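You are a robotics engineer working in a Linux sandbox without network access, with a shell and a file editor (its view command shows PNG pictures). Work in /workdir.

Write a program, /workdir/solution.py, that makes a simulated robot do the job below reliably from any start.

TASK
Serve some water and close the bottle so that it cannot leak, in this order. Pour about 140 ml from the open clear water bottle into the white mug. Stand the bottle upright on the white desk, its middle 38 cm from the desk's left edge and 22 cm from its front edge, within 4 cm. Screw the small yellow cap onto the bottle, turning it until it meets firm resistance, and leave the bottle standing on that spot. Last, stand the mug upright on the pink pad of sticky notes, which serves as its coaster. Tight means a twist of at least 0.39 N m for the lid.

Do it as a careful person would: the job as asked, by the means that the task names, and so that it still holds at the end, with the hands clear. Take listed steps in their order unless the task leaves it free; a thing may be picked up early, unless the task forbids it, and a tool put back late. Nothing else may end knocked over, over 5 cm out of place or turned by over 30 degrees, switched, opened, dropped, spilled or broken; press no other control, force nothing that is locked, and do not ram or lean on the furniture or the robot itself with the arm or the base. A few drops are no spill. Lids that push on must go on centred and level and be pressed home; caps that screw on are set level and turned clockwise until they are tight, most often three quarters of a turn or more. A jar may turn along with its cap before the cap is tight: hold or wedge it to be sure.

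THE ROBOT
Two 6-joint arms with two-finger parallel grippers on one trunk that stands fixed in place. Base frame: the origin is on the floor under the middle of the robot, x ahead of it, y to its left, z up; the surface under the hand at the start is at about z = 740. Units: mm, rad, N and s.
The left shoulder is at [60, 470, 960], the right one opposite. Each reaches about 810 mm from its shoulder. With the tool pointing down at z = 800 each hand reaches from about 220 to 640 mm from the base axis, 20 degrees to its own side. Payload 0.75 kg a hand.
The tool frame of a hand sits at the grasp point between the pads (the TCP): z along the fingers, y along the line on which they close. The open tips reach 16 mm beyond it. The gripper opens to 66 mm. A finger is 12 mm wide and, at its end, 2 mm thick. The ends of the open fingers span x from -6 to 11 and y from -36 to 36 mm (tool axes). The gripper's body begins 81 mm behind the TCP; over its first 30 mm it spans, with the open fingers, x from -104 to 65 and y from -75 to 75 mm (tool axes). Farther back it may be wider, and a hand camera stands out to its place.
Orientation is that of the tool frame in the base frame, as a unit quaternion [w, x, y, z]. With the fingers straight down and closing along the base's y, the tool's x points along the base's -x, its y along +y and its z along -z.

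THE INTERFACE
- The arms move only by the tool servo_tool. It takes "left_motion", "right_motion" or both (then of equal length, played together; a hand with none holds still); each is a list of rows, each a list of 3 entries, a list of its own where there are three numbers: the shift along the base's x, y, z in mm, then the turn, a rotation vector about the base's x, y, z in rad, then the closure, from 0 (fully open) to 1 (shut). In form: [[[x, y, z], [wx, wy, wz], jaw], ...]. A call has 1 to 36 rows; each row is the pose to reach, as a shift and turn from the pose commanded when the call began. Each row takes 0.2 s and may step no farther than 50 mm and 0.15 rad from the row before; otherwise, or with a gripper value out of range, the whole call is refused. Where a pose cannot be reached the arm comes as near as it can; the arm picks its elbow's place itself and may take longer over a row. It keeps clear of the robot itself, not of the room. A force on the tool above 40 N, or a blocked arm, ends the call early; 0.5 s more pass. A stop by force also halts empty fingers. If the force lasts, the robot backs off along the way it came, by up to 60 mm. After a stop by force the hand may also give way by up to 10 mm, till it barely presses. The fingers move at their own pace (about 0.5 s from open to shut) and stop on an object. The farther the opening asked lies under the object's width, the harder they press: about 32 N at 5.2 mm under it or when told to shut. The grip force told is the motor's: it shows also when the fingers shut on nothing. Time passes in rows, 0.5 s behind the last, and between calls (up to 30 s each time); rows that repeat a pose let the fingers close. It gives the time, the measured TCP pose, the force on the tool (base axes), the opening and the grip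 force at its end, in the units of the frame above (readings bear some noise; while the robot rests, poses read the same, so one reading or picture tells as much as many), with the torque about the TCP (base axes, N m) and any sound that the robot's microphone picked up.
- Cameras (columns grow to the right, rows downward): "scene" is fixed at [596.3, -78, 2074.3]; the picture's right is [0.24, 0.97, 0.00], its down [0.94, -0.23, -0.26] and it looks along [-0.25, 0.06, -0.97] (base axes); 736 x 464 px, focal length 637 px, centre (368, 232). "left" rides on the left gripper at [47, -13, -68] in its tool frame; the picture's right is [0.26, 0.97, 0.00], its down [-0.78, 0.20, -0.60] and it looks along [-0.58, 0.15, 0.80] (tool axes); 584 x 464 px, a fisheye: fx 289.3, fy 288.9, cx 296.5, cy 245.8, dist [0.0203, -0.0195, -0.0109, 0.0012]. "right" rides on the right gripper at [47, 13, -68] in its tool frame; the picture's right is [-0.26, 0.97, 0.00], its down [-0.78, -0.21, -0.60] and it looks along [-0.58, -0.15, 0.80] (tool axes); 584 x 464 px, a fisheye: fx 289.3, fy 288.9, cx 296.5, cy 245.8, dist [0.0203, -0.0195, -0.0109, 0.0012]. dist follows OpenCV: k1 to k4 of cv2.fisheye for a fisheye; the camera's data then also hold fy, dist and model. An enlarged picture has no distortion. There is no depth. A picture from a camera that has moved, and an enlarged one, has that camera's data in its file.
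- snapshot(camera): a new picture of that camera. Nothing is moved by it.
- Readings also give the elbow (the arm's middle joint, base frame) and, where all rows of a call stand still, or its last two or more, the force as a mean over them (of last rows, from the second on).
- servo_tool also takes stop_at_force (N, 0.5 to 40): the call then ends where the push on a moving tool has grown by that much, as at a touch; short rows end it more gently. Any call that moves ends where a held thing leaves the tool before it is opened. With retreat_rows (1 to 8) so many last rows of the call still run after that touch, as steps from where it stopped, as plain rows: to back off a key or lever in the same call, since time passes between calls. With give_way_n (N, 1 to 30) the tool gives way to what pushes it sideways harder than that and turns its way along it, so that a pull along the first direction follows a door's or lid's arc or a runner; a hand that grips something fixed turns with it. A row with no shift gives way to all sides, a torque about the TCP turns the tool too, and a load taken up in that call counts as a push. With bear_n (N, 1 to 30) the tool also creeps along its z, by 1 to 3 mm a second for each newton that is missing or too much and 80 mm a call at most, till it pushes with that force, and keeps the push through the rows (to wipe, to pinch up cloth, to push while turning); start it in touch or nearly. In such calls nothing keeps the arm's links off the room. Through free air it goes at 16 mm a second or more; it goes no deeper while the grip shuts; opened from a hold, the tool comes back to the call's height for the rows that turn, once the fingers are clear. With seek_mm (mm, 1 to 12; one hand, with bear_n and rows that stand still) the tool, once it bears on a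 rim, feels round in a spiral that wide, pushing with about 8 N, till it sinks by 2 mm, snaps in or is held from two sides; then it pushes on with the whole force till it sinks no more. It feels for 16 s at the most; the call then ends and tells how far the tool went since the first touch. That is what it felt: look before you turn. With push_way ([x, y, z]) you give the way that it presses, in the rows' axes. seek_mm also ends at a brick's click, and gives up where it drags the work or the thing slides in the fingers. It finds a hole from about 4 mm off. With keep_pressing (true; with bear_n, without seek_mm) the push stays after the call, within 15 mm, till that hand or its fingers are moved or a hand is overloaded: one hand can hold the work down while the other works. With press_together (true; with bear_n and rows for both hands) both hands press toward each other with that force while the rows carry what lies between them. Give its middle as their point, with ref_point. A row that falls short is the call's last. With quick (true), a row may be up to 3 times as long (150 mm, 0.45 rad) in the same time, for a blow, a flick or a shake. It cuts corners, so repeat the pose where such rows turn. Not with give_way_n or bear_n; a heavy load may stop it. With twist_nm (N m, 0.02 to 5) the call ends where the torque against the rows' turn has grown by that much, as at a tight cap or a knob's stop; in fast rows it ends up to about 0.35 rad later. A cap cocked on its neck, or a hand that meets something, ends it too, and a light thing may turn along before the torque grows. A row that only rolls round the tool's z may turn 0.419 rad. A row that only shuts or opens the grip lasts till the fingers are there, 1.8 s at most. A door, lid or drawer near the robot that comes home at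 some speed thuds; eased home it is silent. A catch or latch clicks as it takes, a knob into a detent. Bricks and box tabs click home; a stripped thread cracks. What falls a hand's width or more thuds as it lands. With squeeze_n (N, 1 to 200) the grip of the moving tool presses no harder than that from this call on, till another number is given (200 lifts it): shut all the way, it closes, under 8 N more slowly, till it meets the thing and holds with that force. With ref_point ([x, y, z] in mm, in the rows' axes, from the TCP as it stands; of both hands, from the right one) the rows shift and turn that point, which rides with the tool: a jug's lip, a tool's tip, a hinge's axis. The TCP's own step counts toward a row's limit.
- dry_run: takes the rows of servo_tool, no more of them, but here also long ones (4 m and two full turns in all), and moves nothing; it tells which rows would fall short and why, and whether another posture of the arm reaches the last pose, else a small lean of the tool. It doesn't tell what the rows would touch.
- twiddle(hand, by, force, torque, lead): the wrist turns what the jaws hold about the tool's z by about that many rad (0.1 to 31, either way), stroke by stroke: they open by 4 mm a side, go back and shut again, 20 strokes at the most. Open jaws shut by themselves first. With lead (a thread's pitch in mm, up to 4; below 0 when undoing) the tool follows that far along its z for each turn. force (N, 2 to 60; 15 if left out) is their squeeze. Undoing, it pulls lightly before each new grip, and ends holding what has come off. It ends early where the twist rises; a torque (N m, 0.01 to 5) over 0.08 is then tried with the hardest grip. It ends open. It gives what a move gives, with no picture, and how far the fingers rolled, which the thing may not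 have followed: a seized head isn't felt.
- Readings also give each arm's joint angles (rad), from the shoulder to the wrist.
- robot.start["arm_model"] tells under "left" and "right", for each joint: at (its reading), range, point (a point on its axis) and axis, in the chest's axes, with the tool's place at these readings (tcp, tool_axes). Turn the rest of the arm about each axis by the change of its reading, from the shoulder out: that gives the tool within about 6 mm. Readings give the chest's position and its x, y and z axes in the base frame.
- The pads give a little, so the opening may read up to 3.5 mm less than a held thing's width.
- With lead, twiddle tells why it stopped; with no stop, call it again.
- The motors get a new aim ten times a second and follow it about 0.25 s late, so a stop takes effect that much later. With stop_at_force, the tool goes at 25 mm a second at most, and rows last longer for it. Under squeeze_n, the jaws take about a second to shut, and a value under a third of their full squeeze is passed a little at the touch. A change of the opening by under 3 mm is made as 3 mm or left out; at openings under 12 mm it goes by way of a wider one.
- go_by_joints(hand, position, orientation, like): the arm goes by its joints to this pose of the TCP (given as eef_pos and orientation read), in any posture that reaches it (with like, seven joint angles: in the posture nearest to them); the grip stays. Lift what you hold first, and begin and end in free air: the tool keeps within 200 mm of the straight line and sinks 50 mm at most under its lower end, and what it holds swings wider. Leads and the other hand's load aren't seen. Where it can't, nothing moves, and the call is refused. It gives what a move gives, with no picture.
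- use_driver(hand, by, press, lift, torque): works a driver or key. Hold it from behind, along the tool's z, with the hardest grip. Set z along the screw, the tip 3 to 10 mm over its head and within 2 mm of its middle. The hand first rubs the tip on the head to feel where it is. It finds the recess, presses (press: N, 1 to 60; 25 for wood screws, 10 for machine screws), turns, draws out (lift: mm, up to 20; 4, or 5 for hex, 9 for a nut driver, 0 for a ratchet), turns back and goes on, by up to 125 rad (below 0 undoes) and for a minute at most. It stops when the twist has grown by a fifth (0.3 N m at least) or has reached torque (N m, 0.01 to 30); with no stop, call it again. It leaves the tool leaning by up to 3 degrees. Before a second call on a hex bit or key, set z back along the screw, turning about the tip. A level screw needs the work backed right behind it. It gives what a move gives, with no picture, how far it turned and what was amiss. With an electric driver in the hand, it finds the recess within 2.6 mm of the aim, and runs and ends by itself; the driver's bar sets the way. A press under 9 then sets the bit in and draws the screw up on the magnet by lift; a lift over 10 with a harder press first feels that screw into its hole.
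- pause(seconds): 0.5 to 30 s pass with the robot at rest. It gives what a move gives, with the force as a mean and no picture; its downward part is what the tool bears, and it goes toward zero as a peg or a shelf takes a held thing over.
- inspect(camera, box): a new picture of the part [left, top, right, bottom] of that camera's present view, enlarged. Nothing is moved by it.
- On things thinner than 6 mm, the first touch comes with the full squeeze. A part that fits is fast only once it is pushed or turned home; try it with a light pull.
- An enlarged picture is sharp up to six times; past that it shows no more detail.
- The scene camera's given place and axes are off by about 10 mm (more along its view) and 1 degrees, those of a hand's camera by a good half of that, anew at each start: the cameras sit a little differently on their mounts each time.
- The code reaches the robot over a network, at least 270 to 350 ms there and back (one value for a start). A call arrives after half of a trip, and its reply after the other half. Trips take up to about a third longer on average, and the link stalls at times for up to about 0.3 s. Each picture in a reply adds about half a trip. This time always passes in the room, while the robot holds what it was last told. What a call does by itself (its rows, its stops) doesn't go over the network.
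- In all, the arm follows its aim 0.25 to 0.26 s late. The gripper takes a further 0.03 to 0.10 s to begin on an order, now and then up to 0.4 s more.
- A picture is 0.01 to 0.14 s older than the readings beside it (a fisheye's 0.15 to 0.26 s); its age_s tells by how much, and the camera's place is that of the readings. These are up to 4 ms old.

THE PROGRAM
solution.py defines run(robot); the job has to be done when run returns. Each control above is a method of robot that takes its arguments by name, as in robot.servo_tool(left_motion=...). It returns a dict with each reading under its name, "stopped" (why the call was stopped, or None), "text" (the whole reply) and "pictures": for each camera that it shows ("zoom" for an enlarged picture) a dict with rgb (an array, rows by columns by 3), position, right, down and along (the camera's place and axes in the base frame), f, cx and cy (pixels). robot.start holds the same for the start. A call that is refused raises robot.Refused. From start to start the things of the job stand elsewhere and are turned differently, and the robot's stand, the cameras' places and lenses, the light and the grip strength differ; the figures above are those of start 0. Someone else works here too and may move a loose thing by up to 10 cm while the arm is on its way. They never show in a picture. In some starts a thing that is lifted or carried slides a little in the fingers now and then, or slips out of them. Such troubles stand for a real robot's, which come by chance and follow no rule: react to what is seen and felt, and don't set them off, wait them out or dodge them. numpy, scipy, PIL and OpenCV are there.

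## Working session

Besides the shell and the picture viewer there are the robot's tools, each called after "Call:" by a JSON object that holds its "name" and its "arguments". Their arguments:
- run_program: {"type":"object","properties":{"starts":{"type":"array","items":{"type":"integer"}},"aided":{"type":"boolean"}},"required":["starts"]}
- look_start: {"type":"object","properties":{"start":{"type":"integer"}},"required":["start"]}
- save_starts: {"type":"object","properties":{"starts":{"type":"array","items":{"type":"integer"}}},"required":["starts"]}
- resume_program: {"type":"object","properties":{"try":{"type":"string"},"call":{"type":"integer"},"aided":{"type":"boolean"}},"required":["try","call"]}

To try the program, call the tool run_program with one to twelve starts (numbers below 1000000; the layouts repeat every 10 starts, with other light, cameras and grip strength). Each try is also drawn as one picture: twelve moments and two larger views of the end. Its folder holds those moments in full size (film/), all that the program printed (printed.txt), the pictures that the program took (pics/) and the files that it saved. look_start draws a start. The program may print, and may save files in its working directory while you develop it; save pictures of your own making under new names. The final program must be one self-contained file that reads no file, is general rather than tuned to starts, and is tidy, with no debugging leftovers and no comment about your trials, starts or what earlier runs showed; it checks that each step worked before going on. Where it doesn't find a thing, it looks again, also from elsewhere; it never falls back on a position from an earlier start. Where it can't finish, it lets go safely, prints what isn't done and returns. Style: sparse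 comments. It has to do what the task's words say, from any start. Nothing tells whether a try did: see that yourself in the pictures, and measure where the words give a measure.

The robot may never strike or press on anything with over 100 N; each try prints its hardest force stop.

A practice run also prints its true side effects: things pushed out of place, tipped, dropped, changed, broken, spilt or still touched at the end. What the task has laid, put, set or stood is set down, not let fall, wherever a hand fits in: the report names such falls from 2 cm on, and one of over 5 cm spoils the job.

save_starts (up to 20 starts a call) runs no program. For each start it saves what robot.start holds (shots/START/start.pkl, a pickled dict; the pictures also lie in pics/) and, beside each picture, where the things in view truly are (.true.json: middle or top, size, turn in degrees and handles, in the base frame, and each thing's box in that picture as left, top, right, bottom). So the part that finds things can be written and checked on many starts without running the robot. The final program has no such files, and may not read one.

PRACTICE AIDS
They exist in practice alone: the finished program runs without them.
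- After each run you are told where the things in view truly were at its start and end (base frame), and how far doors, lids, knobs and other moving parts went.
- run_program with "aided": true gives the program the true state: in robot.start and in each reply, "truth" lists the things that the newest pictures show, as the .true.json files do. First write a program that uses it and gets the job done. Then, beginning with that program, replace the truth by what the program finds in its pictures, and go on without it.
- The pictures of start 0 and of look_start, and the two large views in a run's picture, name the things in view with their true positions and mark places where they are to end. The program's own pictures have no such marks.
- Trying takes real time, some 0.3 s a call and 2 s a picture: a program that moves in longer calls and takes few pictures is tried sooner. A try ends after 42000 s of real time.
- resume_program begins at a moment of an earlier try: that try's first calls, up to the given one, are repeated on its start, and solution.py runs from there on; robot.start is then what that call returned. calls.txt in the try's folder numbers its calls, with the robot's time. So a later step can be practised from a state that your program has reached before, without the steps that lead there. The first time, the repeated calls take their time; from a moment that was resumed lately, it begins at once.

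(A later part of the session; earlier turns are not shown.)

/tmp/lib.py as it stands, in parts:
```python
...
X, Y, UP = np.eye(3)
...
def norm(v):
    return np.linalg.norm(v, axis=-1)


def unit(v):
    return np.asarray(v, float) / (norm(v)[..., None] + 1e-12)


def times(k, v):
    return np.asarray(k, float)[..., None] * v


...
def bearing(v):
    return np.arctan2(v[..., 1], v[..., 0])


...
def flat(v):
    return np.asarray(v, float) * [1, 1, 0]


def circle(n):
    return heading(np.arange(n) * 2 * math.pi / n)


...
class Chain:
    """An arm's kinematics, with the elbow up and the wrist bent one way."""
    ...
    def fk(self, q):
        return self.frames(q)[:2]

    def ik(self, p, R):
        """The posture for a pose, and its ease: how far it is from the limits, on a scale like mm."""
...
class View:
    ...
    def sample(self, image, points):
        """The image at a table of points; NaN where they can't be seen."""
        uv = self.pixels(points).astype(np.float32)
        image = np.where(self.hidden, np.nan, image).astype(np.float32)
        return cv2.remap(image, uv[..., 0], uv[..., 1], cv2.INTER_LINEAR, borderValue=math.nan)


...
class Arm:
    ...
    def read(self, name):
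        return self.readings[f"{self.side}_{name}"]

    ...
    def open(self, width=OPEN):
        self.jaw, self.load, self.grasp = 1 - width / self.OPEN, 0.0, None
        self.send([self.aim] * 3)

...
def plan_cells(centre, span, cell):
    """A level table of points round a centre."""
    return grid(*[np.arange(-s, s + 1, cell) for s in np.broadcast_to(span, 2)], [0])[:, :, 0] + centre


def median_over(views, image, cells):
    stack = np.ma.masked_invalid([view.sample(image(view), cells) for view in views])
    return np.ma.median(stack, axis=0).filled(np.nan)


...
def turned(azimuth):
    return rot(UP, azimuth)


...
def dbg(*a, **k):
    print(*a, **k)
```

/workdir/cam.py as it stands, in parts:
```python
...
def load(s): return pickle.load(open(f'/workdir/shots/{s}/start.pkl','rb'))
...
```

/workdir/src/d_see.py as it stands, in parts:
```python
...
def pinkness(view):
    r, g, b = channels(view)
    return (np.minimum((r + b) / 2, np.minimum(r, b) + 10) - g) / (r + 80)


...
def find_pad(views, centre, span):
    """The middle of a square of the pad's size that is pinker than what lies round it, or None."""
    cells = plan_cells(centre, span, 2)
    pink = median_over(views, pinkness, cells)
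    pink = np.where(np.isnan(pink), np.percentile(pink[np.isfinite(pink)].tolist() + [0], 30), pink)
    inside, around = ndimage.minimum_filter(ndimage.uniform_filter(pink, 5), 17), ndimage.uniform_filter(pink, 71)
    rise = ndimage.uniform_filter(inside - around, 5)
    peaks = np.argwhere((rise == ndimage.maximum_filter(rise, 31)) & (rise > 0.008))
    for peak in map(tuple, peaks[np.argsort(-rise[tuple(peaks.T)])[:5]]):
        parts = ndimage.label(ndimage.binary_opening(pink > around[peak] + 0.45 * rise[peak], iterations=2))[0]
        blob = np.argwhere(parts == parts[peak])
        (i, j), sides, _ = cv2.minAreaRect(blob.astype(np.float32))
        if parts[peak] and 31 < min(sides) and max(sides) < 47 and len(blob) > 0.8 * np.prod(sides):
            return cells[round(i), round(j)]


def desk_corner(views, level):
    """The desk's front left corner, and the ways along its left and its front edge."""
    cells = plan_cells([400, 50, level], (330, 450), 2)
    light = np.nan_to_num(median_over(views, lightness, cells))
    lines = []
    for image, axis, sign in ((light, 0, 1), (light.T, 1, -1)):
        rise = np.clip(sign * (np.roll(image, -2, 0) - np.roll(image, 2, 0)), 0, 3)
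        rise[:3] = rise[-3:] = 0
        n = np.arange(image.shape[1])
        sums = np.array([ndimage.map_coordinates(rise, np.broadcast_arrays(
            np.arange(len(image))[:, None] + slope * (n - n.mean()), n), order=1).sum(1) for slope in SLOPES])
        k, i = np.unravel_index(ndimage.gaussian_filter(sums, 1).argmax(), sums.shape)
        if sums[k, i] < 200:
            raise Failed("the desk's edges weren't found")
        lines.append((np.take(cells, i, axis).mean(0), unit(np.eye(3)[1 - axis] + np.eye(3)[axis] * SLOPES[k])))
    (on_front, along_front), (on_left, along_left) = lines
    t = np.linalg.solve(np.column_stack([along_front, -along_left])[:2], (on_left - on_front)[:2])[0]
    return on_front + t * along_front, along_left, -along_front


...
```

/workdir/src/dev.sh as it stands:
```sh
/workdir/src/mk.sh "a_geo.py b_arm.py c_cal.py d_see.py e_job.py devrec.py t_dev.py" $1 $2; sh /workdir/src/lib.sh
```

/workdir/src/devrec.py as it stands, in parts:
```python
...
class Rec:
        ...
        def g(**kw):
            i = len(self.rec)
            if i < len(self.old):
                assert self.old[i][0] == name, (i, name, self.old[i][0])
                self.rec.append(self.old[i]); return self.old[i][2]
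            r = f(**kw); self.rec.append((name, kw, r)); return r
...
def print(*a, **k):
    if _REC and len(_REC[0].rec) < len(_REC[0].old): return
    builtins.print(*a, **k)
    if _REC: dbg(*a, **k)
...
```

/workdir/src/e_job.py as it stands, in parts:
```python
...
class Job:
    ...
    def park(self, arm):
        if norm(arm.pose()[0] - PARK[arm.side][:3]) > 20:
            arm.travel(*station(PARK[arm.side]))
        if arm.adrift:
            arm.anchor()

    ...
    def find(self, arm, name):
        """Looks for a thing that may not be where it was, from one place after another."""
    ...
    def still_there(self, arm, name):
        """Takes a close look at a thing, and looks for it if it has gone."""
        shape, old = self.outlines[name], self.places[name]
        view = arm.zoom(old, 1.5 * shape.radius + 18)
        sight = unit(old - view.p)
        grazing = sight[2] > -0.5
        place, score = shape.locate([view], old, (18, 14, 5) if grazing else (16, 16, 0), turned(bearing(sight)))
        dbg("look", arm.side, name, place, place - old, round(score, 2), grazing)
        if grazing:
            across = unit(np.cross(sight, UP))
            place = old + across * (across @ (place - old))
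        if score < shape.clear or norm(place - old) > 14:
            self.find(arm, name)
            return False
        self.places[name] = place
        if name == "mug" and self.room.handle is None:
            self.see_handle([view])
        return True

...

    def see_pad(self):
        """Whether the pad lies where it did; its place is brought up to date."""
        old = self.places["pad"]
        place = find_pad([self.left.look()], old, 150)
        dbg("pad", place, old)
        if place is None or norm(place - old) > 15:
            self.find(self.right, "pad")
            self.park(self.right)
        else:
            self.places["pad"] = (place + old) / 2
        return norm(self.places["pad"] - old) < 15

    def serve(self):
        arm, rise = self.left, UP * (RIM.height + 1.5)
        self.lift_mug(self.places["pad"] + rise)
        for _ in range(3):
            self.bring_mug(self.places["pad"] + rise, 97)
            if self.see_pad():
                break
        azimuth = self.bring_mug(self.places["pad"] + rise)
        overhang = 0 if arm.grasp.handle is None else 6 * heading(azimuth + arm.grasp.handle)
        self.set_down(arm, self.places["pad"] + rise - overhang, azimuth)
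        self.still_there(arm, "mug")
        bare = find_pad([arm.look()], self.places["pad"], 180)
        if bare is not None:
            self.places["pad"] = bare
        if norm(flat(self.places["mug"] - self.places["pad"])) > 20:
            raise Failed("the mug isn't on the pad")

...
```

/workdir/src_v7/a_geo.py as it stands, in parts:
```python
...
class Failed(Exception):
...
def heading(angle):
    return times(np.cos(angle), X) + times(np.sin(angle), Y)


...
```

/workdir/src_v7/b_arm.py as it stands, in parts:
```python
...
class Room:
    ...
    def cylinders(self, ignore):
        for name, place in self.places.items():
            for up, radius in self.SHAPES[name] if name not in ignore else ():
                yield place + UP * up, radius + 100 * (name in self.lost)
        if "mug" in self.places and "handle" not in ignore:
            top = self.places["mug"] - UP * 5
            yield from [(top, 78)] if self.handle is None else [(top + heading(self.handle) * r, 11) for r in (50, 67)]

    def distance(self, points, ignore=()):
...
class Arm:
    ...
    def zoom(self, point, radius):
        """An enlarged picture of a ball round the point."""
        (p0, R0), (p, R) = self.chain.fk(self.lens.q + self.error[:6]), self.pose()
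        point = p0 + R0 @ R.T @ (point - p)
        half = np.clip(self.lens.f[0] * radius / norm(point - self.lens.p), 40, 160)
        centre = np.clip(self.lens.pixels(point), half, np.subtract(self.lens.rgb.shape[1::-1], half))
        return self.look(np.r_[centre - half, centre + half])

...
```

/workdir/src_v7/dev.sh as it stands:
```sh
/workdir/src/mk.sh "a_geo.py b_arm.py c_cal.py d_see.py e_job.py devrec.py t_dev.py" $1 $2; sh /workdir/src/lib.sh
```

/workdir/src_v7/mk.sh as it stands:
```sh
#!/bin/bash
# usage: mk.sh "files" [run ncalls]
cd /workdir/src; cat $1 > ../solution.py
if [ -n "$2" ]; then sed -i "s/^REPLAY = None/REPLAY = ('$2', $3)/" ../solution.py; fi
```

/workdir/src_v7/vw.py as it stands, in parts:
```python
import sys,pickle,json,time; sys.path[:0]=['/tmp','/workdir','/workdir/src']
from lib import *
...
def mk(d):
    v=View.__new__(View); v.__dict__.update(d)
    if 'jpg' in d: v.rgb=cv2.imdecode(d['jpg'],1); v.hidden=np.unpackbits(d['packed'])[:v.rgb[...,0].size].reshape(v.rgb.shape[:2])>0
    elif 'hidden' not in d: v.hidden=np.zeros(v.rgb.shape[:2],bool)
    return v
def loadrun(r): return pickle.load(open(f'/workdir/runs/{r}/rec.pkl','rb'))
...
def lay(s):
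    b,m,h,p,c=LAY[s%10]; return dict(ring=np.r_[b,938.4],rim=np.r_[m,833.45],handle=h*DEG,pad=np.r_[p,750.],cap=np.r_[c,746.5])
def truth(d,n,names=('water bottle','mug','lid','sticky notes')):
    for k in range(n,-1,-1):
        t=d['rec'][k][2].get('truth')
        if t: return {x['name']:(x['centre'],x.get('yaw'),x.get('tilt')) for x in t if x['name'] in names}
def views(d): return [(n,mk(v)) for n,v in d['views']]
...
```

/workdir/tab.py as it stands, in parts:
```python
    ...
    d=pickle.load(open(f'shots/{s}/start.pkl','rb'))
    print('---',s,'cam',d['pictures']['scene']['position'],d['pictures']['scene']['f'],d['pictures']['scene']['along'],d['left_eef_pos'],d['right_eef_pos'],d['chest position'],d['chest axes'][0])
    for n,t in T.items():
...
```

View /tmp/a.png

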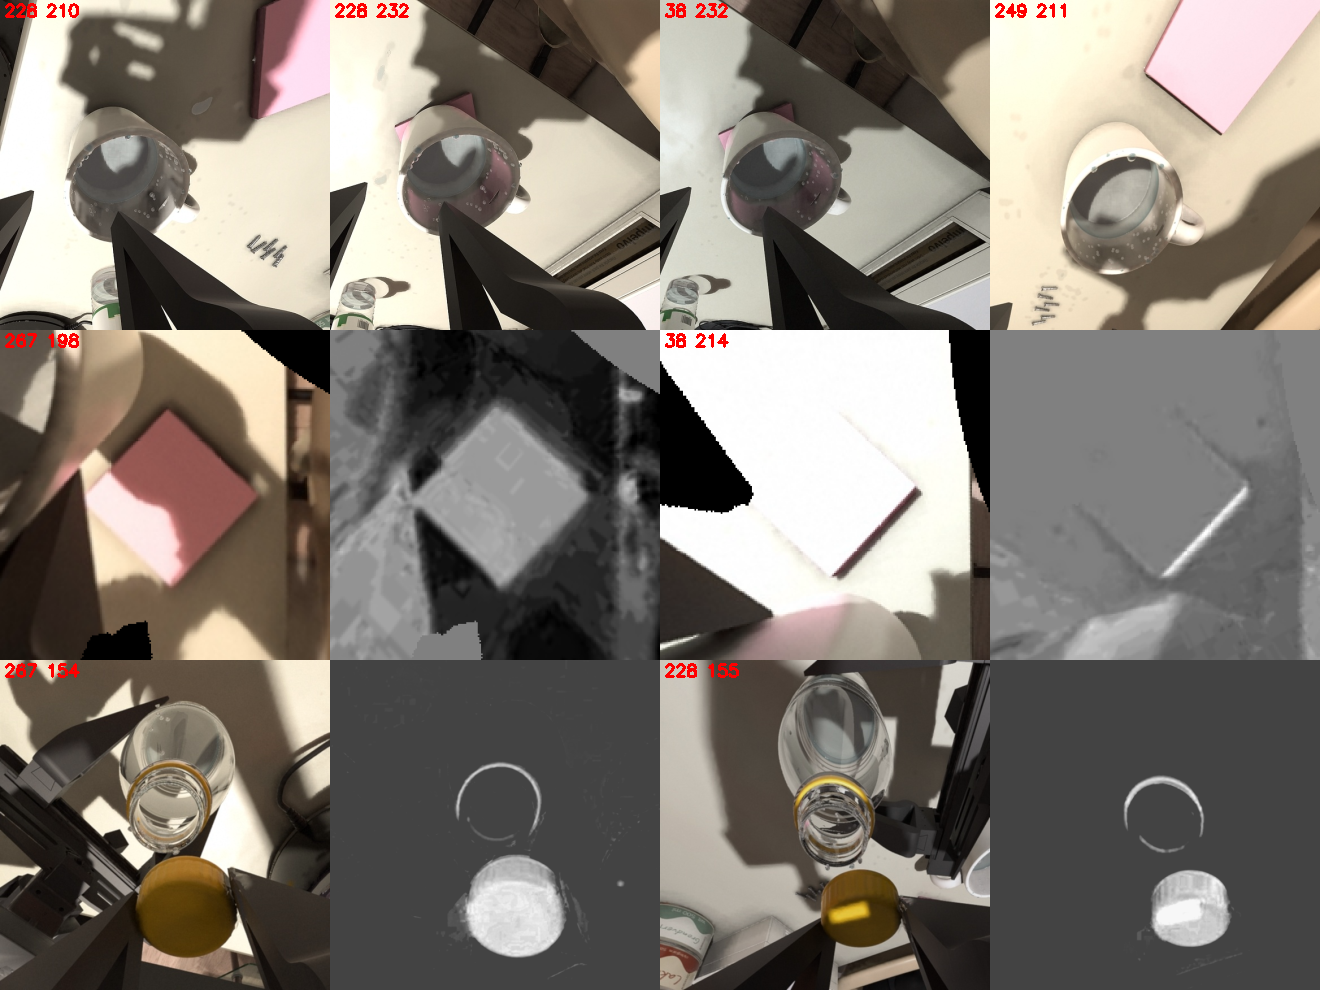

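```bash
cd /workdir; cat > /tmp/q9.py <<'E'
import sys,glob,re; sys.path.insert(0,'/workdir/src')
from vw import *
def rise(V,c):
    cells=plan_cells(c,100,2); pink=median_over(V,pinkness,cells); d=norm(flat(cells-c))
    a,b=pink[d<25],pink[(d>58)&(d<80)]
    return np.nanmedian(a)-np.nanmedian(b) if np.isfinite(a).mean()>.7 else np.nan
for f in sorted(glob.glob('/workdir/runs/037*/rec.pkl')):
    run=f.split('/')[3]; s=int(run.split('start')[1]); d=loadrun(run); T=lay(s); V=[v for n,v in views(d)][:18]
    print(s,'all %.3f right %.3f left %.3f'%(rise(V,T['pad']),rise(V[:9],T['pad']),rise(V[9:],T['pad'])),' '.join('%2.0f'%(100*rise([v],T['pad'])) for v in V).replace('nan',' -'))
E
python3 /tmp/q9.py 2>&1 | grep -v -i warn; python3 /tmp/tr.py 037_start267 right 153 161 2>&1 | cut -c1-200 | head -30; cat /tmp/tr.py | head -20
```

```text
224 all 0.114 right 0.115 left 0.108  - 12 12  - 11 12 11  -  - 11  - 11  -  -  -  -  -  -
226 all 0.097 right 0.109 left 0.094  -  9 11  - 11 11 11  9  9 10  - 10  9 10  -  8  -  -
228 all 0.071 right 0.069 left 0.081 10  7  8  7  9  7  7  -  6  9 11  3  3  9  -  -  -  -
243 all 0.112 right 0.113 left 0.118 10 10 13 12 14 11 12 11 11 14 12 13 10 11  -  2  -  -
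249 all 0.063 right 0.073 left 0.057  -  9  8  -  9  6  6  8  6  9 11  5  1  6  -  4  -  -
267 all 0.080 right 0.085 left 0.098  4  7 11  9 10  6  9  -  8 10 10 10  8 10  -  -  -  8
271 all 0.088 right 0.048 left 0.096  -  6 11  - 11  0  3  -  0 13  - 10  9  -  -  1  -  -
38 all 0.055 right 0.024 left 0.091  8  1  8  3  3  7  1  -  1 11 12  6  5  9  -  -  -  -
Traceback (most recent call last):
  File "/tmp/tr.py", line 3, in <module>
    d=loadrun(sys.argv[1]); name=sys.argv[2]; side=sys.argv[3]; a,b=int(sys.argv[4]),int(sys.argv[5])
                                                                                         ~~~~~~~~^^^
IndexError: list index out of range
import sys; sys.path.insert(0,'/workdir/src')
from vw import *
d=loadrun(sys.argv[1]); name=sys.argv[2]; side=sys.argv[3]; a,b=int(sys.argv[4]),int(sys.argv[5])
ch=Chain(d['start'],side); err=d['err'][side]; last=None
for n,(c,kw,r) in enumerate(d['rec']):
    if side+'_eef_pos' in r: last=r
    if not a<=n+1<=b: continue
    w,x,y,z=last[side+'_orientation']; p,R=ch.fk(ch.ik(np.array(last[side+'_eef_pos']),Rotation.from_quat([x,y,z,w]).as_matrix())[0]+err[:6])
    t=[x for x in r.get('truth',[]) if x['name']==name]
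    extra=[l for l in r.get('text','').split('\n') if not l.startswith(('left','right','chest','time')) and c=='servo_tool']
    print(n+1,c,len(kw.get(side+'_motion',[])),last['time'],p.round(),last[side+'_grip_width'],(t[0]['centre'],t[0]['yaw'],t[0]['tilt'],R.T@(t[0]['centre']-p)) if t else '',extra or '')
```

```bash
cd /workdir; cat > /tmp/q10.py <<'E'
import sys,glob,re,os; sys.path.insert(0,'/workdir/src')
from vw import *
for f in sorted(sum([glob.glob(f'/workdir/runs/{a}*/rec.pkl') for a in sys.argv[1:]],[])):
    run=f.split('/')[3]; d=loadrun(run); g=f'/workdir/runs/{run}/dbg.txt'
    txt=open(g if os.path.exists(g) else g.replace('dbg','printed')).read()
    ch=Chain(d['start'],'right'); err=d['err']['right']
    def at(n):
        r=[r for _,_,r in d['rec'][:n] if 'right_eef_pos' in r][-1]
        w,x,y,z=r['right_orientation']; p,R=ch.fk(ch.ik(np.array(r['right_eef_pos']),Rotation.from_quat([x,y,z,w]).as_matrix())[0]+err[:6])
        t={x['name']:x for x in d['rec'][n-1][2].get('truth',[])}
        if 'lid' not in t or 'water bottle' not in t: return p,R,None,None,None
        return p,R,np.array(t['lid']['centre']),np.array(t['water bottle']['centre']),(t['lid']['tilt'],t['water bottle']['tilt'])
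    for m,m2 in zip(re.finditer(r'\[(\d+)\] align',txt),re.finditer(r'\[(\d+)\] pressed \[(.*?)\]',txt)):
        a,b=int(m[1]),int(m2[1]); p0,R0,c0,b0,_=at(a); W=turned(bearing(-R0[:,0])); out=[]
        for n in (a+1,b-1,b):
            p,R,c,bo,tl=at(n)
            if c is not None and c0 is not None: out.append(str(((c-bo)@W)[:2].round(1)))
        p,R,c,bo,tl=at(b-1)
        print(run[4:],b-a-2,'trims',*out,'unread move',((c-c0-(p-p0))@W).round(1) if c is not None and c0 is not None else '','tilt',tl,'z',m2[2].split()[2])
E
python3 /tmp/q10.py 032 037
```

```text
start100 4 trims [ 2.2 -0.1] [0. 0.] [0.5 0.9] unread move [-0.2 -0.5  0.5] tilt (1, 0) z -0.53
start39 0 trims [ 2.2 -0.6] [ 2.2 -0.6] [-0.8 -1.2] unread move [-0.3 -0.2  0.5] tilt (0, 0) z -0.34
start40 4 trims [-1.5  1.7] [0. 0.] [-0.5  1.3] unread move [ 0.3 -0.2 -0.7] tilt (1, 0) z -0.37
start41 1 trims [-0.4 -0.9] [-0.8 -1.8] [-0.9  0.4] unread move [-0.4  0.4 -0.9] tilt (2, 1) z -0.24
start42 4 trims [-0.6  1.3] [0.3 0.9] [0. 0.] unread move [ 0.3  0.3 -0.2] tilt (0, 1) z -0.62
start44 0 trims [1.  0.1] [1.  0.1] [ 1.1 -0.9] unread move [0.7 0.8 1.3] tilt (0, 0) z -1.31
start45 1 trims [-1.3 -0.4] [-0.5 -0.9] [-0.9  0.5] unread move [-0.1  0.6  1.1] tilt (2, 0) z -0.92
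start224 4 trims [ 0.1 -1. ] [2.  0.2] [ 0.1 -1. ] unread move [0.9 0.2 0.9] tilt (0, 0) z -0.51
start226 3 trims [-1.6  1.6] [0. 0.] [-1.   0.3] unread move [ 0.4 -0.  -0. ] tilt (0, 0) z -1.14
start228 4 trims [-1.2  0.8] [0. 0.] [ 1.4 -1.7] unread move [-0.4  0.4  0.3] tilt (0, 0) z 6.
start228 4 trims [-1.  -0.2] [1.  0.2] [ 4.1 -0.1] unread move [-1.1 -0.3  0.9] tilt (0, 0) z 6.15
start243 4 trims [-0.5  1.3] [0. 0.] [-0.9  0.4] unread move [ 0.4 -0.8  0.1] tilt (1, 0) z -1.04
start249 4 trims [0. 0.] [0. 0.] [0. 0.] unread move [ 0.3  0.2 -0.7] tilt (0, 0) z -0.86
start267 4 trims [-0.8  0.5] [-0.8  0.5] [-0.5 -0.8] unread move [-0.3  0.8  0.5] tilt (1, 0) z 6.16
start271 1 trims [-0.5  1.3] [0.4 0.9] [-0.5  1.3] unread move [-0.   0.5 -0.2] tilt (2, 0) z -0.31
start38 2 trims [-0.2  1. ] [2.  0.4] [0. 0.] unread move [0.2 0.2 0.7] tilt (0, 0) z -0.66
```

```bash
cd /workdir; python3 - <<'E'
p='src/d_see.py'; s=open(p).read()
s=s.replace("0.45 * rise[peak], iterations=2)","0.45 * rise[peak], iterations=4)")
s=s.replace('''def desk_corner(''','''def pad_shows(view, place):
    """Whether a picture is pinker all round a place than farther out."""
    near, far = view.sample(pinkness(view), place + times([[28], [64]], circle(36)))
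    return np.mean(near[:, None] > far + 0.015) > 0.62


def desk_corner(''')
s=s.replace('''    return np.mean(near[:, None] > far + 0.015) > 0.62
''','''    return np.mean(near > np.sort(far)[14] + 0.025) > 0.8
''')
open(p,'w').write(s)
p='src/b_arm.py'; s=open(p).read()
s=s.replace('radius + 100 * (name in self.lost)','radius + 100 * (name in self.lost - {"pad"})')
open(p,'w').write(s)
p='src/e_job.py'; s=open(p).read()
a=s.index('    def see_pad(self):'); b=s.index('    def serve(self):')
s=s[:a]+'''    def see_pad(self):
        """Whether the pad lies where it did; if not, its place is brought up to date."""
        old = self.places["pad"]
        if not pad_shows(self.left.zoom(old, 75), old):
            dbg("pad None", old)
            self.find(self.right, "pad")
            self.park(self.right)
        return norm(self.places["pad"] - old) < 15

'''+s[b:]
s=s.replace('''        if grazing:
            across = unit(np.cross(sight, UP))
            place = old + across * (across @ (place - old))
        if score < shape.clear or norm(place - old) > 14:
''','''        # An outline right where it is expected needn't be as clear.
        clear = score > shape.clear * min(0.25 + norm(place - old) / 12, 1)
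        if grazing:
            across = unit(np.cross(sight, UP))
            place = old + across * (across @ (place - old))
        if not clear or norm(place - old) > 14:
''')
open(p,'w').write(s)
E
sh src/dev.sh; cat > /tmp/q11.py <<'E'
import sys,glob,re,os; sys.path.insert(0,'/workdir/src')
from vw import *
for f in sorted(glob.glob('/workdir/runs/03[2-9]*/rec.pkl')+glob.glob('/workdir/runs/019*/rec.pkl')):
    run=f.split('/')[3]; s=int(run.split('start')[1]); d=loadrun(run); T=lay(s)
    A=views(d) if 'views' in d else [(0,mk(v)) for v in d['V']['survey']]; V=[v for n,v in A][:18]
    p=find_pad(V,np.array([440,20,750.]),(260,330)); r=find_pad(V[:9],T['pad'],200)
    out=[None if x is None else (x-T['pad'])[:2].round().tolist() for x in (p,r)]
    g=f'/workdir/runs/{run}/dbg.txt'; txt=open(g if os.path.exists(g) else g.replace('dbg','printed')).read()
    n=[int(x) for x in re.findall(r'\[(\d+)\] pad',txt) if int(x)>50]
    if n: v=dict(A)[n[0]]; out+=[bool(pad_shows(v,p))]+[int(sum(pad_shows(v,p+c*k) for c in circle(12))) for k in (8,20,30,50,80)]
    print(s,*out,end=' || ')
E
python3 /tmp/q11.py
```

```text
10 [-5.0, -3.0] [-4.0, -4.0] || 11 [-3.0, 2.0] [-2.0, 0.0] || 12 [-2.0, -2.0] [-2.0, -4.0] || 13 [0.0, -3.0] [0.0, -6.0] || 14 [4.0, -2.0] [4.0, -4.0] || 15 [-6.0, -3.0] [-6.0, -6.0] || 16 [7.0, 0.0] [8.0, -2.0] || 17 [-2.0, 0.0] [0.0, 0.0] || 18 [-4.0, 3.0] [-2.0, 4.0] || 19 [3.0, -3.0] [2.0, -4.0] || 100 [-3.0, -3.0] [-2.0, -4.0] True 12 5 0 0 0 || 38 [0.0, 7.0] [-4.0, 0.0] || 39 [3.0, -3.0] [4.0, -2.0] True 12 5 0 0 0 || 40 [-3.0, -3.0] [-4.0, -4.0] True 12 6 0 0 0 || 41 [-5.0, 0.0] [-4.0, 0.0] True 12 7 3 0 0 || 42 [-2.0, -4.0] [-4.0, -6.0] True 12 7 0 0 0 || 44 [4.0, -4.0] [4.0, -4.0] True 12 7 1 0 0 || 45 [-4.0, -3.0] [-4.0, -6.0] True 12 4 0 0 0 ||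 224 [4.0, -2.0] [4.0, -4.0] True 12 7 0 0 0 || 226 [7.0, 0.0] [8.0, -2.0] True 12 7 3 0 0 || 228 [-4.0, 1.0] [-4.0, 0.0] True 9 4 0 0 0 || 243 [4.0, -3.0] [4.0, -6.0] True 12 6 0 0 0 || 249 [3.0, -5.0] [4.0, -4.0] True 12 6 0 0 0 || 267 [0.0, 0.0] [0.0, 0.0] True 12 7 0 0 0 || 271 [-3.0, 0.0] [-4.0, 0.0] True 12 10 1 0 0 || 38 [2.0, 9.0] [-4.0, 2.0] False 0 0 0 0 0 || 
```

```bash
cd /workdir; sed -i 's/times(\[\[28\], \[64\]\]/times([[31], [64]]/; s/np.sort(far)\[14\] + 0.025) > 0.8$/np.sort(far)[14] + 0.03) > 0.85/' src/d_see.py; grep -n -A3 "def pad_shows" src/d_see.py; sh src/dev.sh; python3 /tmp/q11.py | tr '|' '\n' | grep -E "True|False" | awk '{printf "%s %s %s %s %s %s; ", $1,$6,$7,$8,$9,$10}'; cd src; python3 offline.py 0 8
```

```text
125:def pad_shows(view, place):
126-    """Whether a picture is pinker all round a place than farther out."""
127-    near, far = view.sample(pinkness(view), place + times([[31], [64]], circle(36)))
128-    return np.mean(near > np.sort(far)[14] + 0.03) > 0.85
100 True 12 1 0 0; 39 True 12 0 0 0; 40 True 12 0 0 0; 41 True 12 1 1 0; 42 True 12 1 0 0; 44 True 12 1 0 0; 45 True 7 0 0 0; 224 True 12 1 0 0; 226 True 12 3 1 0; 228 False 1 0 0 0; 243 True 12 0 0 0; 249 True 12 1 0 0; 267 True 12 2 0 0; 271 True 12 0 0 0; 38 False 0 0 0 0; 0 ok lean 0 stroke 330 robot 255s calls 103 cpu 1.7
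8 ok lean 18 stroke 130 robot 277s calls 118 cpu 1.5
```

```bash
cd /workdir; cat > src/t_move.py <<'E'

_take, _see_pad, _note, _done = Job.take, Job.serve, Job.note_slide, set()
def _fake(self, name):
    if name in _done: return
    _done.add(name); rng = np.random.default_rng(int(abs(self.goal[0]) * 1000) + len(_done))
    for _ in range(200):
        d = heading(rng.uniform(0, 7)) * rng.uniform(35, 100); c = self.places[name] + d
        if self.room.distance(flat(c)[None] + UP * 752, [name, "handle"] if name == "mug" else [name])[0] > {"cap": 35}.get(name, 50) and c[0] < 625 and norm(flat(c - self.goal)) > 90: break
    self.places[name] = c; print("FAKE", name, d)
def take(self, arm, name, plan):
    _fake(self, name); return _take(self, arm, name, plan)
def serve(self):
    _fake(self, "pad"); return _see_pad(self)
def note(self, slide):
    if "slide" not in _done and self.poured > 50 and self.goal[1] < -105:
        _done.add("slide"); raise Failed("FAKE slide")
    return _note(self, slide)
Job.take, Job.serve, Job.note_slide = take, serve, note
E
src/mk.sh "a_geo.py b_arm.py c_cal.py d_see.py e_job.py devrec.py t_dev.py t_move.py"
```

```text
(no output)
```

Call:
{"name": "run_program", "arguments": {"starts": [232,240,207,213,229,266], "aided": true}}

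```text
start 232: the program ran to its end; ended at 904 s after 478 calls; force stops 0; side effects: none; picture: runs/038_start232/film.png
truly, at the start (base frame, mm): water bottle middle [581.0, -142.0, 846.0], turned 94.0 degrees; mug middle [359.0, -26.0, 787.0], turned 159.0 degrees; white desk top top [580.0, -600.0, 740.0], turned -90.0 degrees; sticky notes middle [398.0, 156.0, 745.0], turned 32.0 degrees; wax heater lid middle [346.0, -344.0, 847.0], turned -90.0 degrees; lid middle [300.0, -190.0, 746.0], turned -90.0 degrees; wax heater middle [346.0, -344.0, 783.0], turned -90.0 degrees; heater dial middle [312.0, -432.0, 786.0], turned to 0.0 degrees (shut 0.0, open 240.0); wax heater cord middle [431.0, -358.0, 747.0]; wax heater plug middle [506.0, -347.0, 760.0], turned -72.0 degrees
truly, at the end (base frame, mm): water bottle middle [420.0, -125.0, 846.0], turned 76.0 degrees; mug middle [390.0, 168.0, 797.0], turned 140.0 degrees; white desk top top [580.0, -600.0, 740.0], turned -90.0 degrees; sticky notes middle [398.0, 156.0, 745.0], turned 32.0 degrees; wax heater lid middle [346.0, -344.0, 847.0], turned -90.0 degrees; heater dial middle [312.0, -432.0, 786.0], turned to 0.0 degrees (shut 0.0, open 240.0); lid middle [420.0, -125.0, 950.0], turned -84.0 degrees; wax heater middle [346.0, -344.0, 783.0], turned -90.0 degrees; wax heater cord middle [431.0, -358.0, 747.0]; wax heater plug middle [506.0, -347.0, 760.0], turned -72.0 degrees; bag of terminals middle [397.0, -686.0, 787.0], turned -90.0 degrees
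truly, parts that move: heater dial turns from 0 (shut) to 240 (open) degrees: 0 at the start, 0 to 0 on the way, 0 at the end; carton flap turns from 0 (shut) to 170 (open) degrees: 26.9 at the start, 26.9 to 26.9 on the way, 26.9 at the end
FAKE mug [42.61 40.8   0.  ]
FAKE bottle [-52.48 -26.99  -0.  ]
Trouble while pouring: FAKE slide
The mug holds about 136 ml.
FAKE cap [-75.9  -30.22  -0.  ]
Trouble while closing the bottle: there is no room to take the cap
FAKE pad [84.11 30.78  0.  ]
Trouble while standing the mug on the pad: the pad wasn't found again
Done.

start 240: the program ran to its end; ended at 257 s after 144 calls; force stops 0; side effects: none; picture: runs/038_start240/film.png
truly, at the start (base frame, mm): water bottle middle [574.0, -49.0, 846.0], turned 119.0 degrees; mug middle [430.0, 32.0, 787.0], turned -179.0 degrees; white desk top top [580.0, -550.0, 740.0], turned -90.0 degrees; sticky notes middle [283.0, 219.0, 745.0], turned 142.0 degrees; wax heater lid middle [346.0, -294.0, 847.0], turned -90.0 degrees; lid middle [300.0, -140.0, 746.0], turned -90.0 degrees; wax heater middle [346.0, -294.0, 783.0], turned -90.0 degrees; wax heater cord middle [431.0, -308.0, 747.0]; wax heater plug middle [506.0, -297.0, 760.0], turned -72.0 degrees; screw middle [542.0, 51.0, 742.0], turned -100.0 degrees; mouse middle [608.0, -226.0, 761.0], turned -82.0 degrees; round mouse mat middle [575.0, -273.0, 741.0], turned -90.0 degrees; screw middle [563.0, 48.0, 742.0], turned -95.0 degrees; mouse cord middle [630.0, -186.0, 752.0]; screw middle [575.0, 57.0, 742.0], turned -80.0 degrees; silver striped mouse middle [615.0, -303.0, 761.0], turned -76.0 degrees
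truly, at the end (base frame, mm): water bottle middle [423.0, -83.0, 846.0], turned 114.0 degrees; mug middle [430.0, 32.0, 787.0], turned -179.0 degrees; white desk top top [580.0, -550.0, 740.0], turned -90.0 degrees; sticky notes middle [283.0, 219.0, 745.0], turned 142.0 degrees; wax heater lid middle [346.0, -294.0, 847.0], turned -90.0 degrees; heater dial middle [312.0, -382.0, 786.0], turned to 0.0 degrees (shut 0.0, open 240.0); wax heater middle [346.0, -294.0, 783.0], turned -90.0 degrees; wax heater cord middle [431.0, -308.0, 747.0]; bag of terminals middle [397.0, -636.0, 787.0], turned -90.0 degrees; wax heater plug middle [506.0, -297.0, 760.0], turned -72.0 degrees
truly, parts that move: heater dial turns from 0 (shut) to 240 (open) degrees: 0 at the start, 0 to 0 on the way, 0 at the end; carton flap turns from 0 (shut) to 170 (open) degrees: 26.9 at the start, 26.9 to 26.9 on the way, 26.9 at the end
FAKE bottle [ 17.82 -61.51   0.  ]
The mug holds about 136 ml.
FAKE cap [-41.86 -52.58  -0.  ]
Trouble while closing the bottle: there is no room to take the cap
Trouble while closing the bottle: there is no room to take the cap
Trouble while closing the bottle: there is no room to take the cap
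Trouble while closing the bottle: there is no room to take the cap
Trouble while closing the bottle: there is no room to take the cap
Trouble while closing the bottle: there is no room to take the cap
Not done: closing the bottle, letting go of the bottle, standing the mug on the pad, clearing the hands

start 207: the program ran to its end; ended at 858 s after 418 calls; force stops 1, the hardest at 48 N; side effects: water bottle is still touched; wax heater/cap is still touched; picture: runs/038_start207/film.png
truly, at the start (base frame, mm): water bottle middle [561.0, -19.0, 846.0], turned 86.0 degrees; mug middle [332.0, 101.0, 787.0], turned -97.0 degrees; white desk top top [580.0, -550.0, 740.0], turned -90.0 degrees; sticky notes middle [498.0, 224.0, 745.0], turned -134.0 degrees; wax heater lid middle [346.0, -294.0, 847.0], turned -90.0 degrees; lid middle [300.0, -140.0, 746.0], turned -90.0 degrees; wax heater middle [346.0, -294.0, 783.0], turned -90.0 degrees; heater dial middle [312.0, -382.0, 786.0], turned to 0.0 degrees (shut 0.0, open 240.0); wax heater cord middle [431.0, -308.0, 747.0]; wax heater plug middle [506.0, -297.0, 760.0], turned -72.0 degrees
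truly, at the end (base frame, mm): water bottle middle [389.0, -56.0, 847.0], turned 46.0 degrees; mug middle [332.0, 101.0, 787.0], turned -97.0 degrees; white desk top top [580.0, -550.0, 740.0], turned -90.0 degrees; sticky notes middle [498.0, 224.0, 745.0], turned -134.0 degrees; heater dial middle [312.0, -382.0, 786.0], turned to 0.0 degrees (shut 0.0, open 240.0); lid middle [420.0, -439.0, 746.0], turned -72.0 degrees; wax heater middle [346.0, -294.0, 783.0], turned -90.0 degrees; wax heater lid middle [346.0, -294.0, 847.0], turned -89.0 degrees; wax heater cord middle [431.0, -308.0, 747.0]; wax heater plug middle [507.0, -298.0, 760.0], turned -72.0 degrees; screw middle [528.0, 55.0, 742.0], turned -83.0 degrees; screw middle [542.0, 51.0, 742.0], turned -100.0 degrees; screw middle [563.0, 48.0, 742.0], turned -95.0 degrees; screw middle [553.0, 60.0, 742.0], turned -88.0 degrees; screw middle [575.0, 57.0, 742.0], turned -80.0 degrees; screw middle [587.0, 45.0, 742.0], turned -70.0 degrees
truly, parts that move: heater dial turns from 0 (shut) to 240 (open) degrees: 0 at the start, 0 to 0 on the way, 0 at the end; carton flap turns from 0 (shut) to 170 (open) degrees: 26.9 at the start, 26.9 to 26.9 on the way, 26.9 at the end
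FAKE bottle [39.45 13.03  0.  ]
The mug holds about 136 ml.
FAKE cap [28.34 26.98  0.  ]
Trouble while closing the bottle: there is no room to take the cap
Trouble while closing the bottle: the bottle's neck can't be seen
Trouble while closing the bottle: the bottle's neck can't be seen
Trouble while closing the bottle: the bottle's neck can't be seen
Trouble while closing the bottle: the bottle's neck can't be seen
Trouble while closing the bottle: the bottle's neck can't be seen
Not done: closing the bottle, letting go of the bottle, standing the mug on the pad, clearing the hands

start 213: the program ran to its end; ended at 713 s after 387 calls; force stops 0; side effects: none; picture: runs/038_start213/film.png
truly, at the start (base frame, mm): water bottle middle [596.0, -137.0, 846.0], turned -10.0 degrees; mug middle [346.0, 20.0, 787.0], turned -109.0 degrees; white desk top top [580.0, -600.0, 740.0], turned -90.0 degrees; sticky notes middle [448.0, 153.0, 745.0], turned 92.0 degrees; wax heater lid middle [346.0, -344.0, 847.0], turned -90.0 degrees; lid middle [300.0, -190.0, 746.0], turned -90.0 degrees; wax heater middle [346.0, -344.0, 783.0], turned -90.0 degrees; heater dial middle [312.0, -432.0, 786.0], turned to 0.0 degrees (shut 0.0, open 240.0); wax heater cord middle [431.0, -358.0, 747.0]; wax heater plug middle [506.0, -347.0, 760.0], turned -72.0 degrees; mouse middle [608.0, -276.0, 761.0], turned -82.0 degrees; round mouse mat middle [575.0, -323.0, 741.0], turned -90.0 degrees; mouse cord middle [630.0, -236.0, 752.0]
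truly, at the end (base frame, mm): water bottle middle [421.0, -130.0, 847.0], turned 5.0 degrees; mug middle [437.0, 151.0, 797.0], turned -126.0 degrees; white desk top top [580.0, -600.0, 740.0], turned -90.0 degrees; sticky notes middle [448.0, 153.0, 745.0], turned 92.0 degrees; wax heater lid middle [346.0, -344.0, 847.0], turned -90.0 degrees; heater dial middle [312.0, -432.0, 786.0], turned to 0.0 degrees (shut 0.0, open 240.0); lid middle [421.0, -130.0, 950.0], turned 140.0 degrees; wax heater middle [346.0, -344.0, 783.0], turned -90.0 degrees; wax heater cord middle [431.0, -358.0, 747.0]; wax heater plug middle [506.0, -347.0, 760.0], turned -72.0 degrees; bag of terminals middle [397.0, -686.0, 787.0], turned -90.0 degrees
truly, parts that move: heater dial turns from 0 (shut) to 240 (open) degrees: 0 at the start, 0 to 0 on the way, 0 at the end; carton flap turns from 0 (shut) to 170 (open) degrees: 26.9 at the start, 26.9 to 26.9 on the way, 26.9 at the end
FAKE bottle [-8.68 40.35  0.  ]
Trouble while pouring: FAKE slide
The mug holds about 131 ml.
FAKE cap [-11.52 -38.51  -0.  ]
Trouble while closing the bottle: there is no room to take the cap
FAKE pad [10.98 38.17  0.  ]
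FAKE mug [74.67 40.81  0.  ]
Done.

start 229: the program ran to its end; ended at 604 s after 299 calls; force stops 0; side effects: none; picture: runs/038_start229/film.png
truly, at the start (base frame, mm): water bottle middle [624.0, -82.0, 846.0], turned -151.0 degrees; mug middle [553.0, 161.0, 787.0], turned 31.0 degrees; white desk top top [630.0, -550.0, 740.0], turned -90.0 degrees; sticky notes middle [367.0, 155.0, 745.0], turned -21.0 degrees; wax heater lid middle [396.0, -294.0, 847.0], turned -90.0 degrees; lid middle [350.0, -140.0, 746.0], turned -90.0 degrees; wax heater middle [396.0, -294.0, 783.0], turned -90.0 degrees; heater dial middle [362.0, -382.0, 786.0], turned to 0.0 degrees (shut 0.0, open 240.0); wax heater cord middle [481.0, -308.0, 747.0]; wax heater plug middle [557.0, -297.0, 760.0], turned -72.0 degrees
truly, at the end (base frame, mm): water bottle middle [457.0, -93.0, 846.0], turned -174.0 degrees; mug middle [374.0, 163.0, 797.0], turned 33.0 degrees; white desk top top [630.0, -550.0, 740.0], turned -90.0 degrees; sticky notes middle [367.0, 155.0, 745.0], turned -21.0 degrees; wax heater lid middle [396.0, -294.0, 847.0], turned -90.0 degrees; heater dial middle [362.0, -382.0, 786.0], turned to 0.0 degrees (shut 0.0, open 240.0); wax heater middle [396.0, -294.0, 783.0], turned -90.0 degrees; lid middle [457.0, -93.0, 950.0], turned 120.0 degrees; bag of terminals middle [447.0, -636.0, 787.0], turned -90.0 degrees; wax heater cord middle [481.0, -308.0, 747.0]
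truly, parts that move: heater dial turns from 0 (shut) to 240 (open) degrees: 0 at the start, 0 to 0 on the way, 0 at the end; carton flap turns from 0 (shut) to 170 (open) degrees: 26.9 at the start, 26.9 to 26.9 on the way, 26.9 at the end
FAKE mug [-68.6   45.75   0.  ]
FAKE bottle [-41.53 -46.33  -0.  ]
The mug holds about 136 ml.
FAKE cap [-70.86 -17.5   -0.  ]
FAKE pad [-40.81 -85.78  -0.  ]
Done.

start 266: the program ran to its end; ended at 811 s after 416 calls; force stops 0; side effects: none; picture: runs/038_start266/film.png
truly, at the start (base frame, mm): water bottle middle [503.0, -165.0, 846.0], turned -2.0 degrees; mug middle [284.0, -34.0, 787.0], turned 166.0 degrees; white desk top top [580.0, -600.0, 740.0], turned -90.0 degrees; sticky notes middle [337.0, 152.0, 745.0], turned -45.0 degrees; wax heater lid middle [346.0, -344.0, 847.0], turned -90.0 degrees; wax heater middle [346.0, -344.0, 783.0], turned -90.0 degrees; lid middle [300.0, -190.0, 746.0], turned -90.0 degrees; wax heater cord middle [431.0, -358.0, 747.0]; wax heater plug middle [507.0, -347.0, 760.0], turned -72.0 degrees; round mouse mat middle [575.0, -323.0, 741.0], turned -90.0 degrees; mouse middle [608.0, -276.0, 761.0], turned -82.0 degrees; mouse cord middle [630.0, -236.0, 752.0]; silver striped mouse middle [615.0, -353.0, 761.0], turned -76.0 degrees
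truly, at the end (base frame, mm): water bottle middle [423.0, -132.0, 846.0], turned 23.0 degrees; mug middle [326.0, 142.0, 797.0], turned -115.0 degrees; white desk top top [580.0, -600.0, 740.0], turned -90.0 degrees; sticky notes middle [337.0, 152.0, 745.0], turned -45.0 degrees; wax heater lid middle [346.0, -344.0, 847.0], turned -90.0 degrees; heater dial middle [312.0, -432.0, 786.0], turned to 0.0 degrees (shut 0.0, open 240.0); lid middle [423.0, -132.0, 950.0], turned 88.0 degrees; wax heater middle [346.0, -344.0, 783.0], turned -90.0 degrees; wax heater cord middle [431.0, -358.0, 747.0]; wax heater plug middle [507.0, -347.0, 760.0], turned -72.0 degrees; bag of terminals middle [397.0, -686.0, 787.0], turned -90.0 degrees
truly, parts that move: heater dial turns from 0 (shut) to 240 (open) degrees: 0 at the start, 0 to 0 on the way, 0 at the end; carton flap turns from 0 (shut) to 170 (open) degrees: 26.9 at the start, 26.9 to 26.9 on the way, 26.9 at the end
FAKE bottle [ 83.54 -14.39   0.  ]
Trouble while pouring: FAKE slide
The mug holds about 133 ml.
FAKE cap [-59.68  26.96   0.  ]
Trouble while closing the bottle: there is no room to take the cap
FAKE pad [-43.02  38.09   0.  ]
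FAKE mug [-17.4   65.27   0.  ]
Trouble while standing the mug on the pad: the pad wasn't found again
Done.
```

```bash
cd /workdir; awk '/closing the bottle/{f=1} f' runs/038_start207/dbg.txt | grep -v lowered | cut -c1-130; python3 - <<'E'
import pickle
d=pickle.load(open('/workdir/runs/038_start207/rec.pkl','rb'))
for i,(n,k,r) in enumerate(d['rec']):
    if r.get('stopped'): print(i+1,n,[x for x in k],r['stopped'][:200], r['right_contact_force'])
E
```

```text
[141] == closing the bottle 237.0
[141] FAKE cap [28.34 26.98  0.  ]
[141] Trouble while closing the bottle: there is no room to take the cap
[141] == closing the bottle 237.0
[147] look left cap [ 317.71 -115.42  746.5 ] [-12.76  -3.97   0.  ] 0.04 False
[153] find cap [ 302.07 -138.66  746.32] 0.5926795154809952
[155] look left cap [ 303.59 -138.83  746.32] [ 1.52 -0.18  0.  ] 0.83 False
[157] look left cap [ 303.21 -139.6   746.32] [-0.38 -0.77  0.  ] 0.67 False
[160] took cap 30.5 [-0.16  0.82  2.44] -59.99999999999999 -0.8829475928589272
[174] look left cap [ 293.67 -117.7   748.62] [0.71 3.01 0.  ] 0.92 False
[177] look right cap [ 292.77 -118.83  748.62] [-0.9  -1.12  0.  ] 0.88 False
[179] look right cap [ 292.24 -119.69  748.62] [-0.53 -0.86  0.  ] 0.87 False
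[184] took cap 30.2 [ 1.97  1.42 -1.24] 66.44402872441239 -1.0
[188] look left bottle [399.1  -71.52 935.28] [-11.91  16.95  -5.24] 0.73 True
[190] look left bottle [401.54 -71.44 943.96] [-13.86   9.13   3.44] 0.47 True
[194] took bottle 47.6 [-0.6  -1.08  0.49] -32.84919043788454 -0.13917310096006547
[198] align [-1.64  1.24 -0.68] 0.82 [-6.56  3.04  0.  ] 0.12
[198] Trouble while closing the bottle: the bottle's neck can't be seen
[198] == closing the bottle 362.1
[220] look right cap [ 293.32 -115.98  748.62] [-0.9  1.1  0. ] 0.87 False
[222] look right cap [ 292.6  -117.01  748.62] [-0.72 -1.03  0.  ] 0.87 False
[229] took cap 30.2 [ 0.61 -0.29 -1.12] 66.42924804323171 -1.0
[233] look left bottle [402.06 -69.33 934.16] [-14.33   9.18  -6.36] 0.69 True
[235] look left bottle [403.24 -65.95 937.68] [-13.78  11.36  -2.84] 0.35 True
[239] took bottle 47.3 [ 0.44 -0.68 -0.22] -31.986807650002863 -0.13917310096006547
[243] align [-0.76  1.   -1.8 ] 0.83 [-5.44  3.72  0.  ] 0.13
[243] Trouble while closing the bottle: the bottle's neck can't be seen
[243] == closing the bottle 473.4
[265] look right cap [ 295.55 -114.87  748.62] [-0.61  0.83  0.  ] 0.87 False
[267] look right cap [ 295.2  -115.89  748.62] [-0.35 -1.02  0.  ] 0.88 False
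[271] took cap 30.2 [0.32 0.05 0.77] 66.31436161114391 -1.0
[275] look left bottle [404.21 -62.72 935.52] [-14.76  10.2   -5.  ] 0.71 True
[277] look left bottle [417.37 -65.6  943.28] [-2.52  5.63  2.76] 0.61 True
[283] took bottle 47.6 [-1.61 -1.85 -1.23] -31.527994279622046 -0.13917310096006547
[287] align [ 0.    1.   -1.24] 0.8 [-6.76  0.4   0.  ] 0.13
[287] Trouble while closing the bottle: the bottle's neck can't be seen
[287] == closing the bottle 584.9
[309] look right cap [ 298.33 -111.27  748.62] [0.12 1.25 0.  ] 0.85 False
[311] look right cap [ 298.04 -111.    748.62] [-0.29  0.28  0.  ] 0.87 False
[317] took cap 30.2 [-0.27 -1.39 -1.67] -33.67850003882655 -0.9848077530122084
[321] look left bottle [406.09 -59.5  935.28] [-15.44   7.87  -5.24] 0.7 True
[323] look left bottle [401.71 -61.26 941.68] [-20.3    4.97   1.16] 0.57 True
[329] took bottle 47.6 [-0.08 -2.69 -1.55] -26.068241116418477 -0.13917310096006547
[332] align [ 0.64  0.6  -3.64] 0.88 [-12.56  -6.56   0.  ] 0.1
[332] Trouble while closing the bottle: the bottle's neck can't be seen
[332] == closing the bottle 692.8
[354] look right cap [ 300.95 -109.13  748.62] [0.18 1.42 0.  ] 0.85 False
[356] look right cap [ 300.84 -109.01  748.62] [-0.11  0.11  0.  ] 0.87 False
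[362] took cap 30.2 [ 1.25 -0.57  0.17] -33.81546184139592 -0.9848077530122084
[366] look left bottle [404.28 -60.2  936.4 ] [-17.05   7.95  -4.12] 0.74 True
[368] look left bottle [403.23 -63.76 942.52] [-18.39   3.73   2.  ] 0.56 True
[374] took bottle 47.6 [ 0.55 -0.74  0.47] -26.121030271645754 -0.13917310096006547
[377] align [ 0.16  1.   -4.16] 0.88 [-5.44  2.8   0.  ] 0.12
[377] Trouble while closing the bottle: the bottle's neck can't be seen
[418] Not done: closing the bottle, letting go of the bottle, standing the mug on the pad, clearing the hands
379 servo_tool ['right_motion'] stopped in row 17 (right hand): the held thing left the tool; the commanded pose is now the measured one [-4.5, -1.4, -6.2]
418 servo_tool ['right_motion'] stopped in row 3 (right hand): the force on the tool passed its limit at 48 N (the readings are from after the stop); the commanded pose is now the measured one [-3.6, 0.6, 0.4]
```

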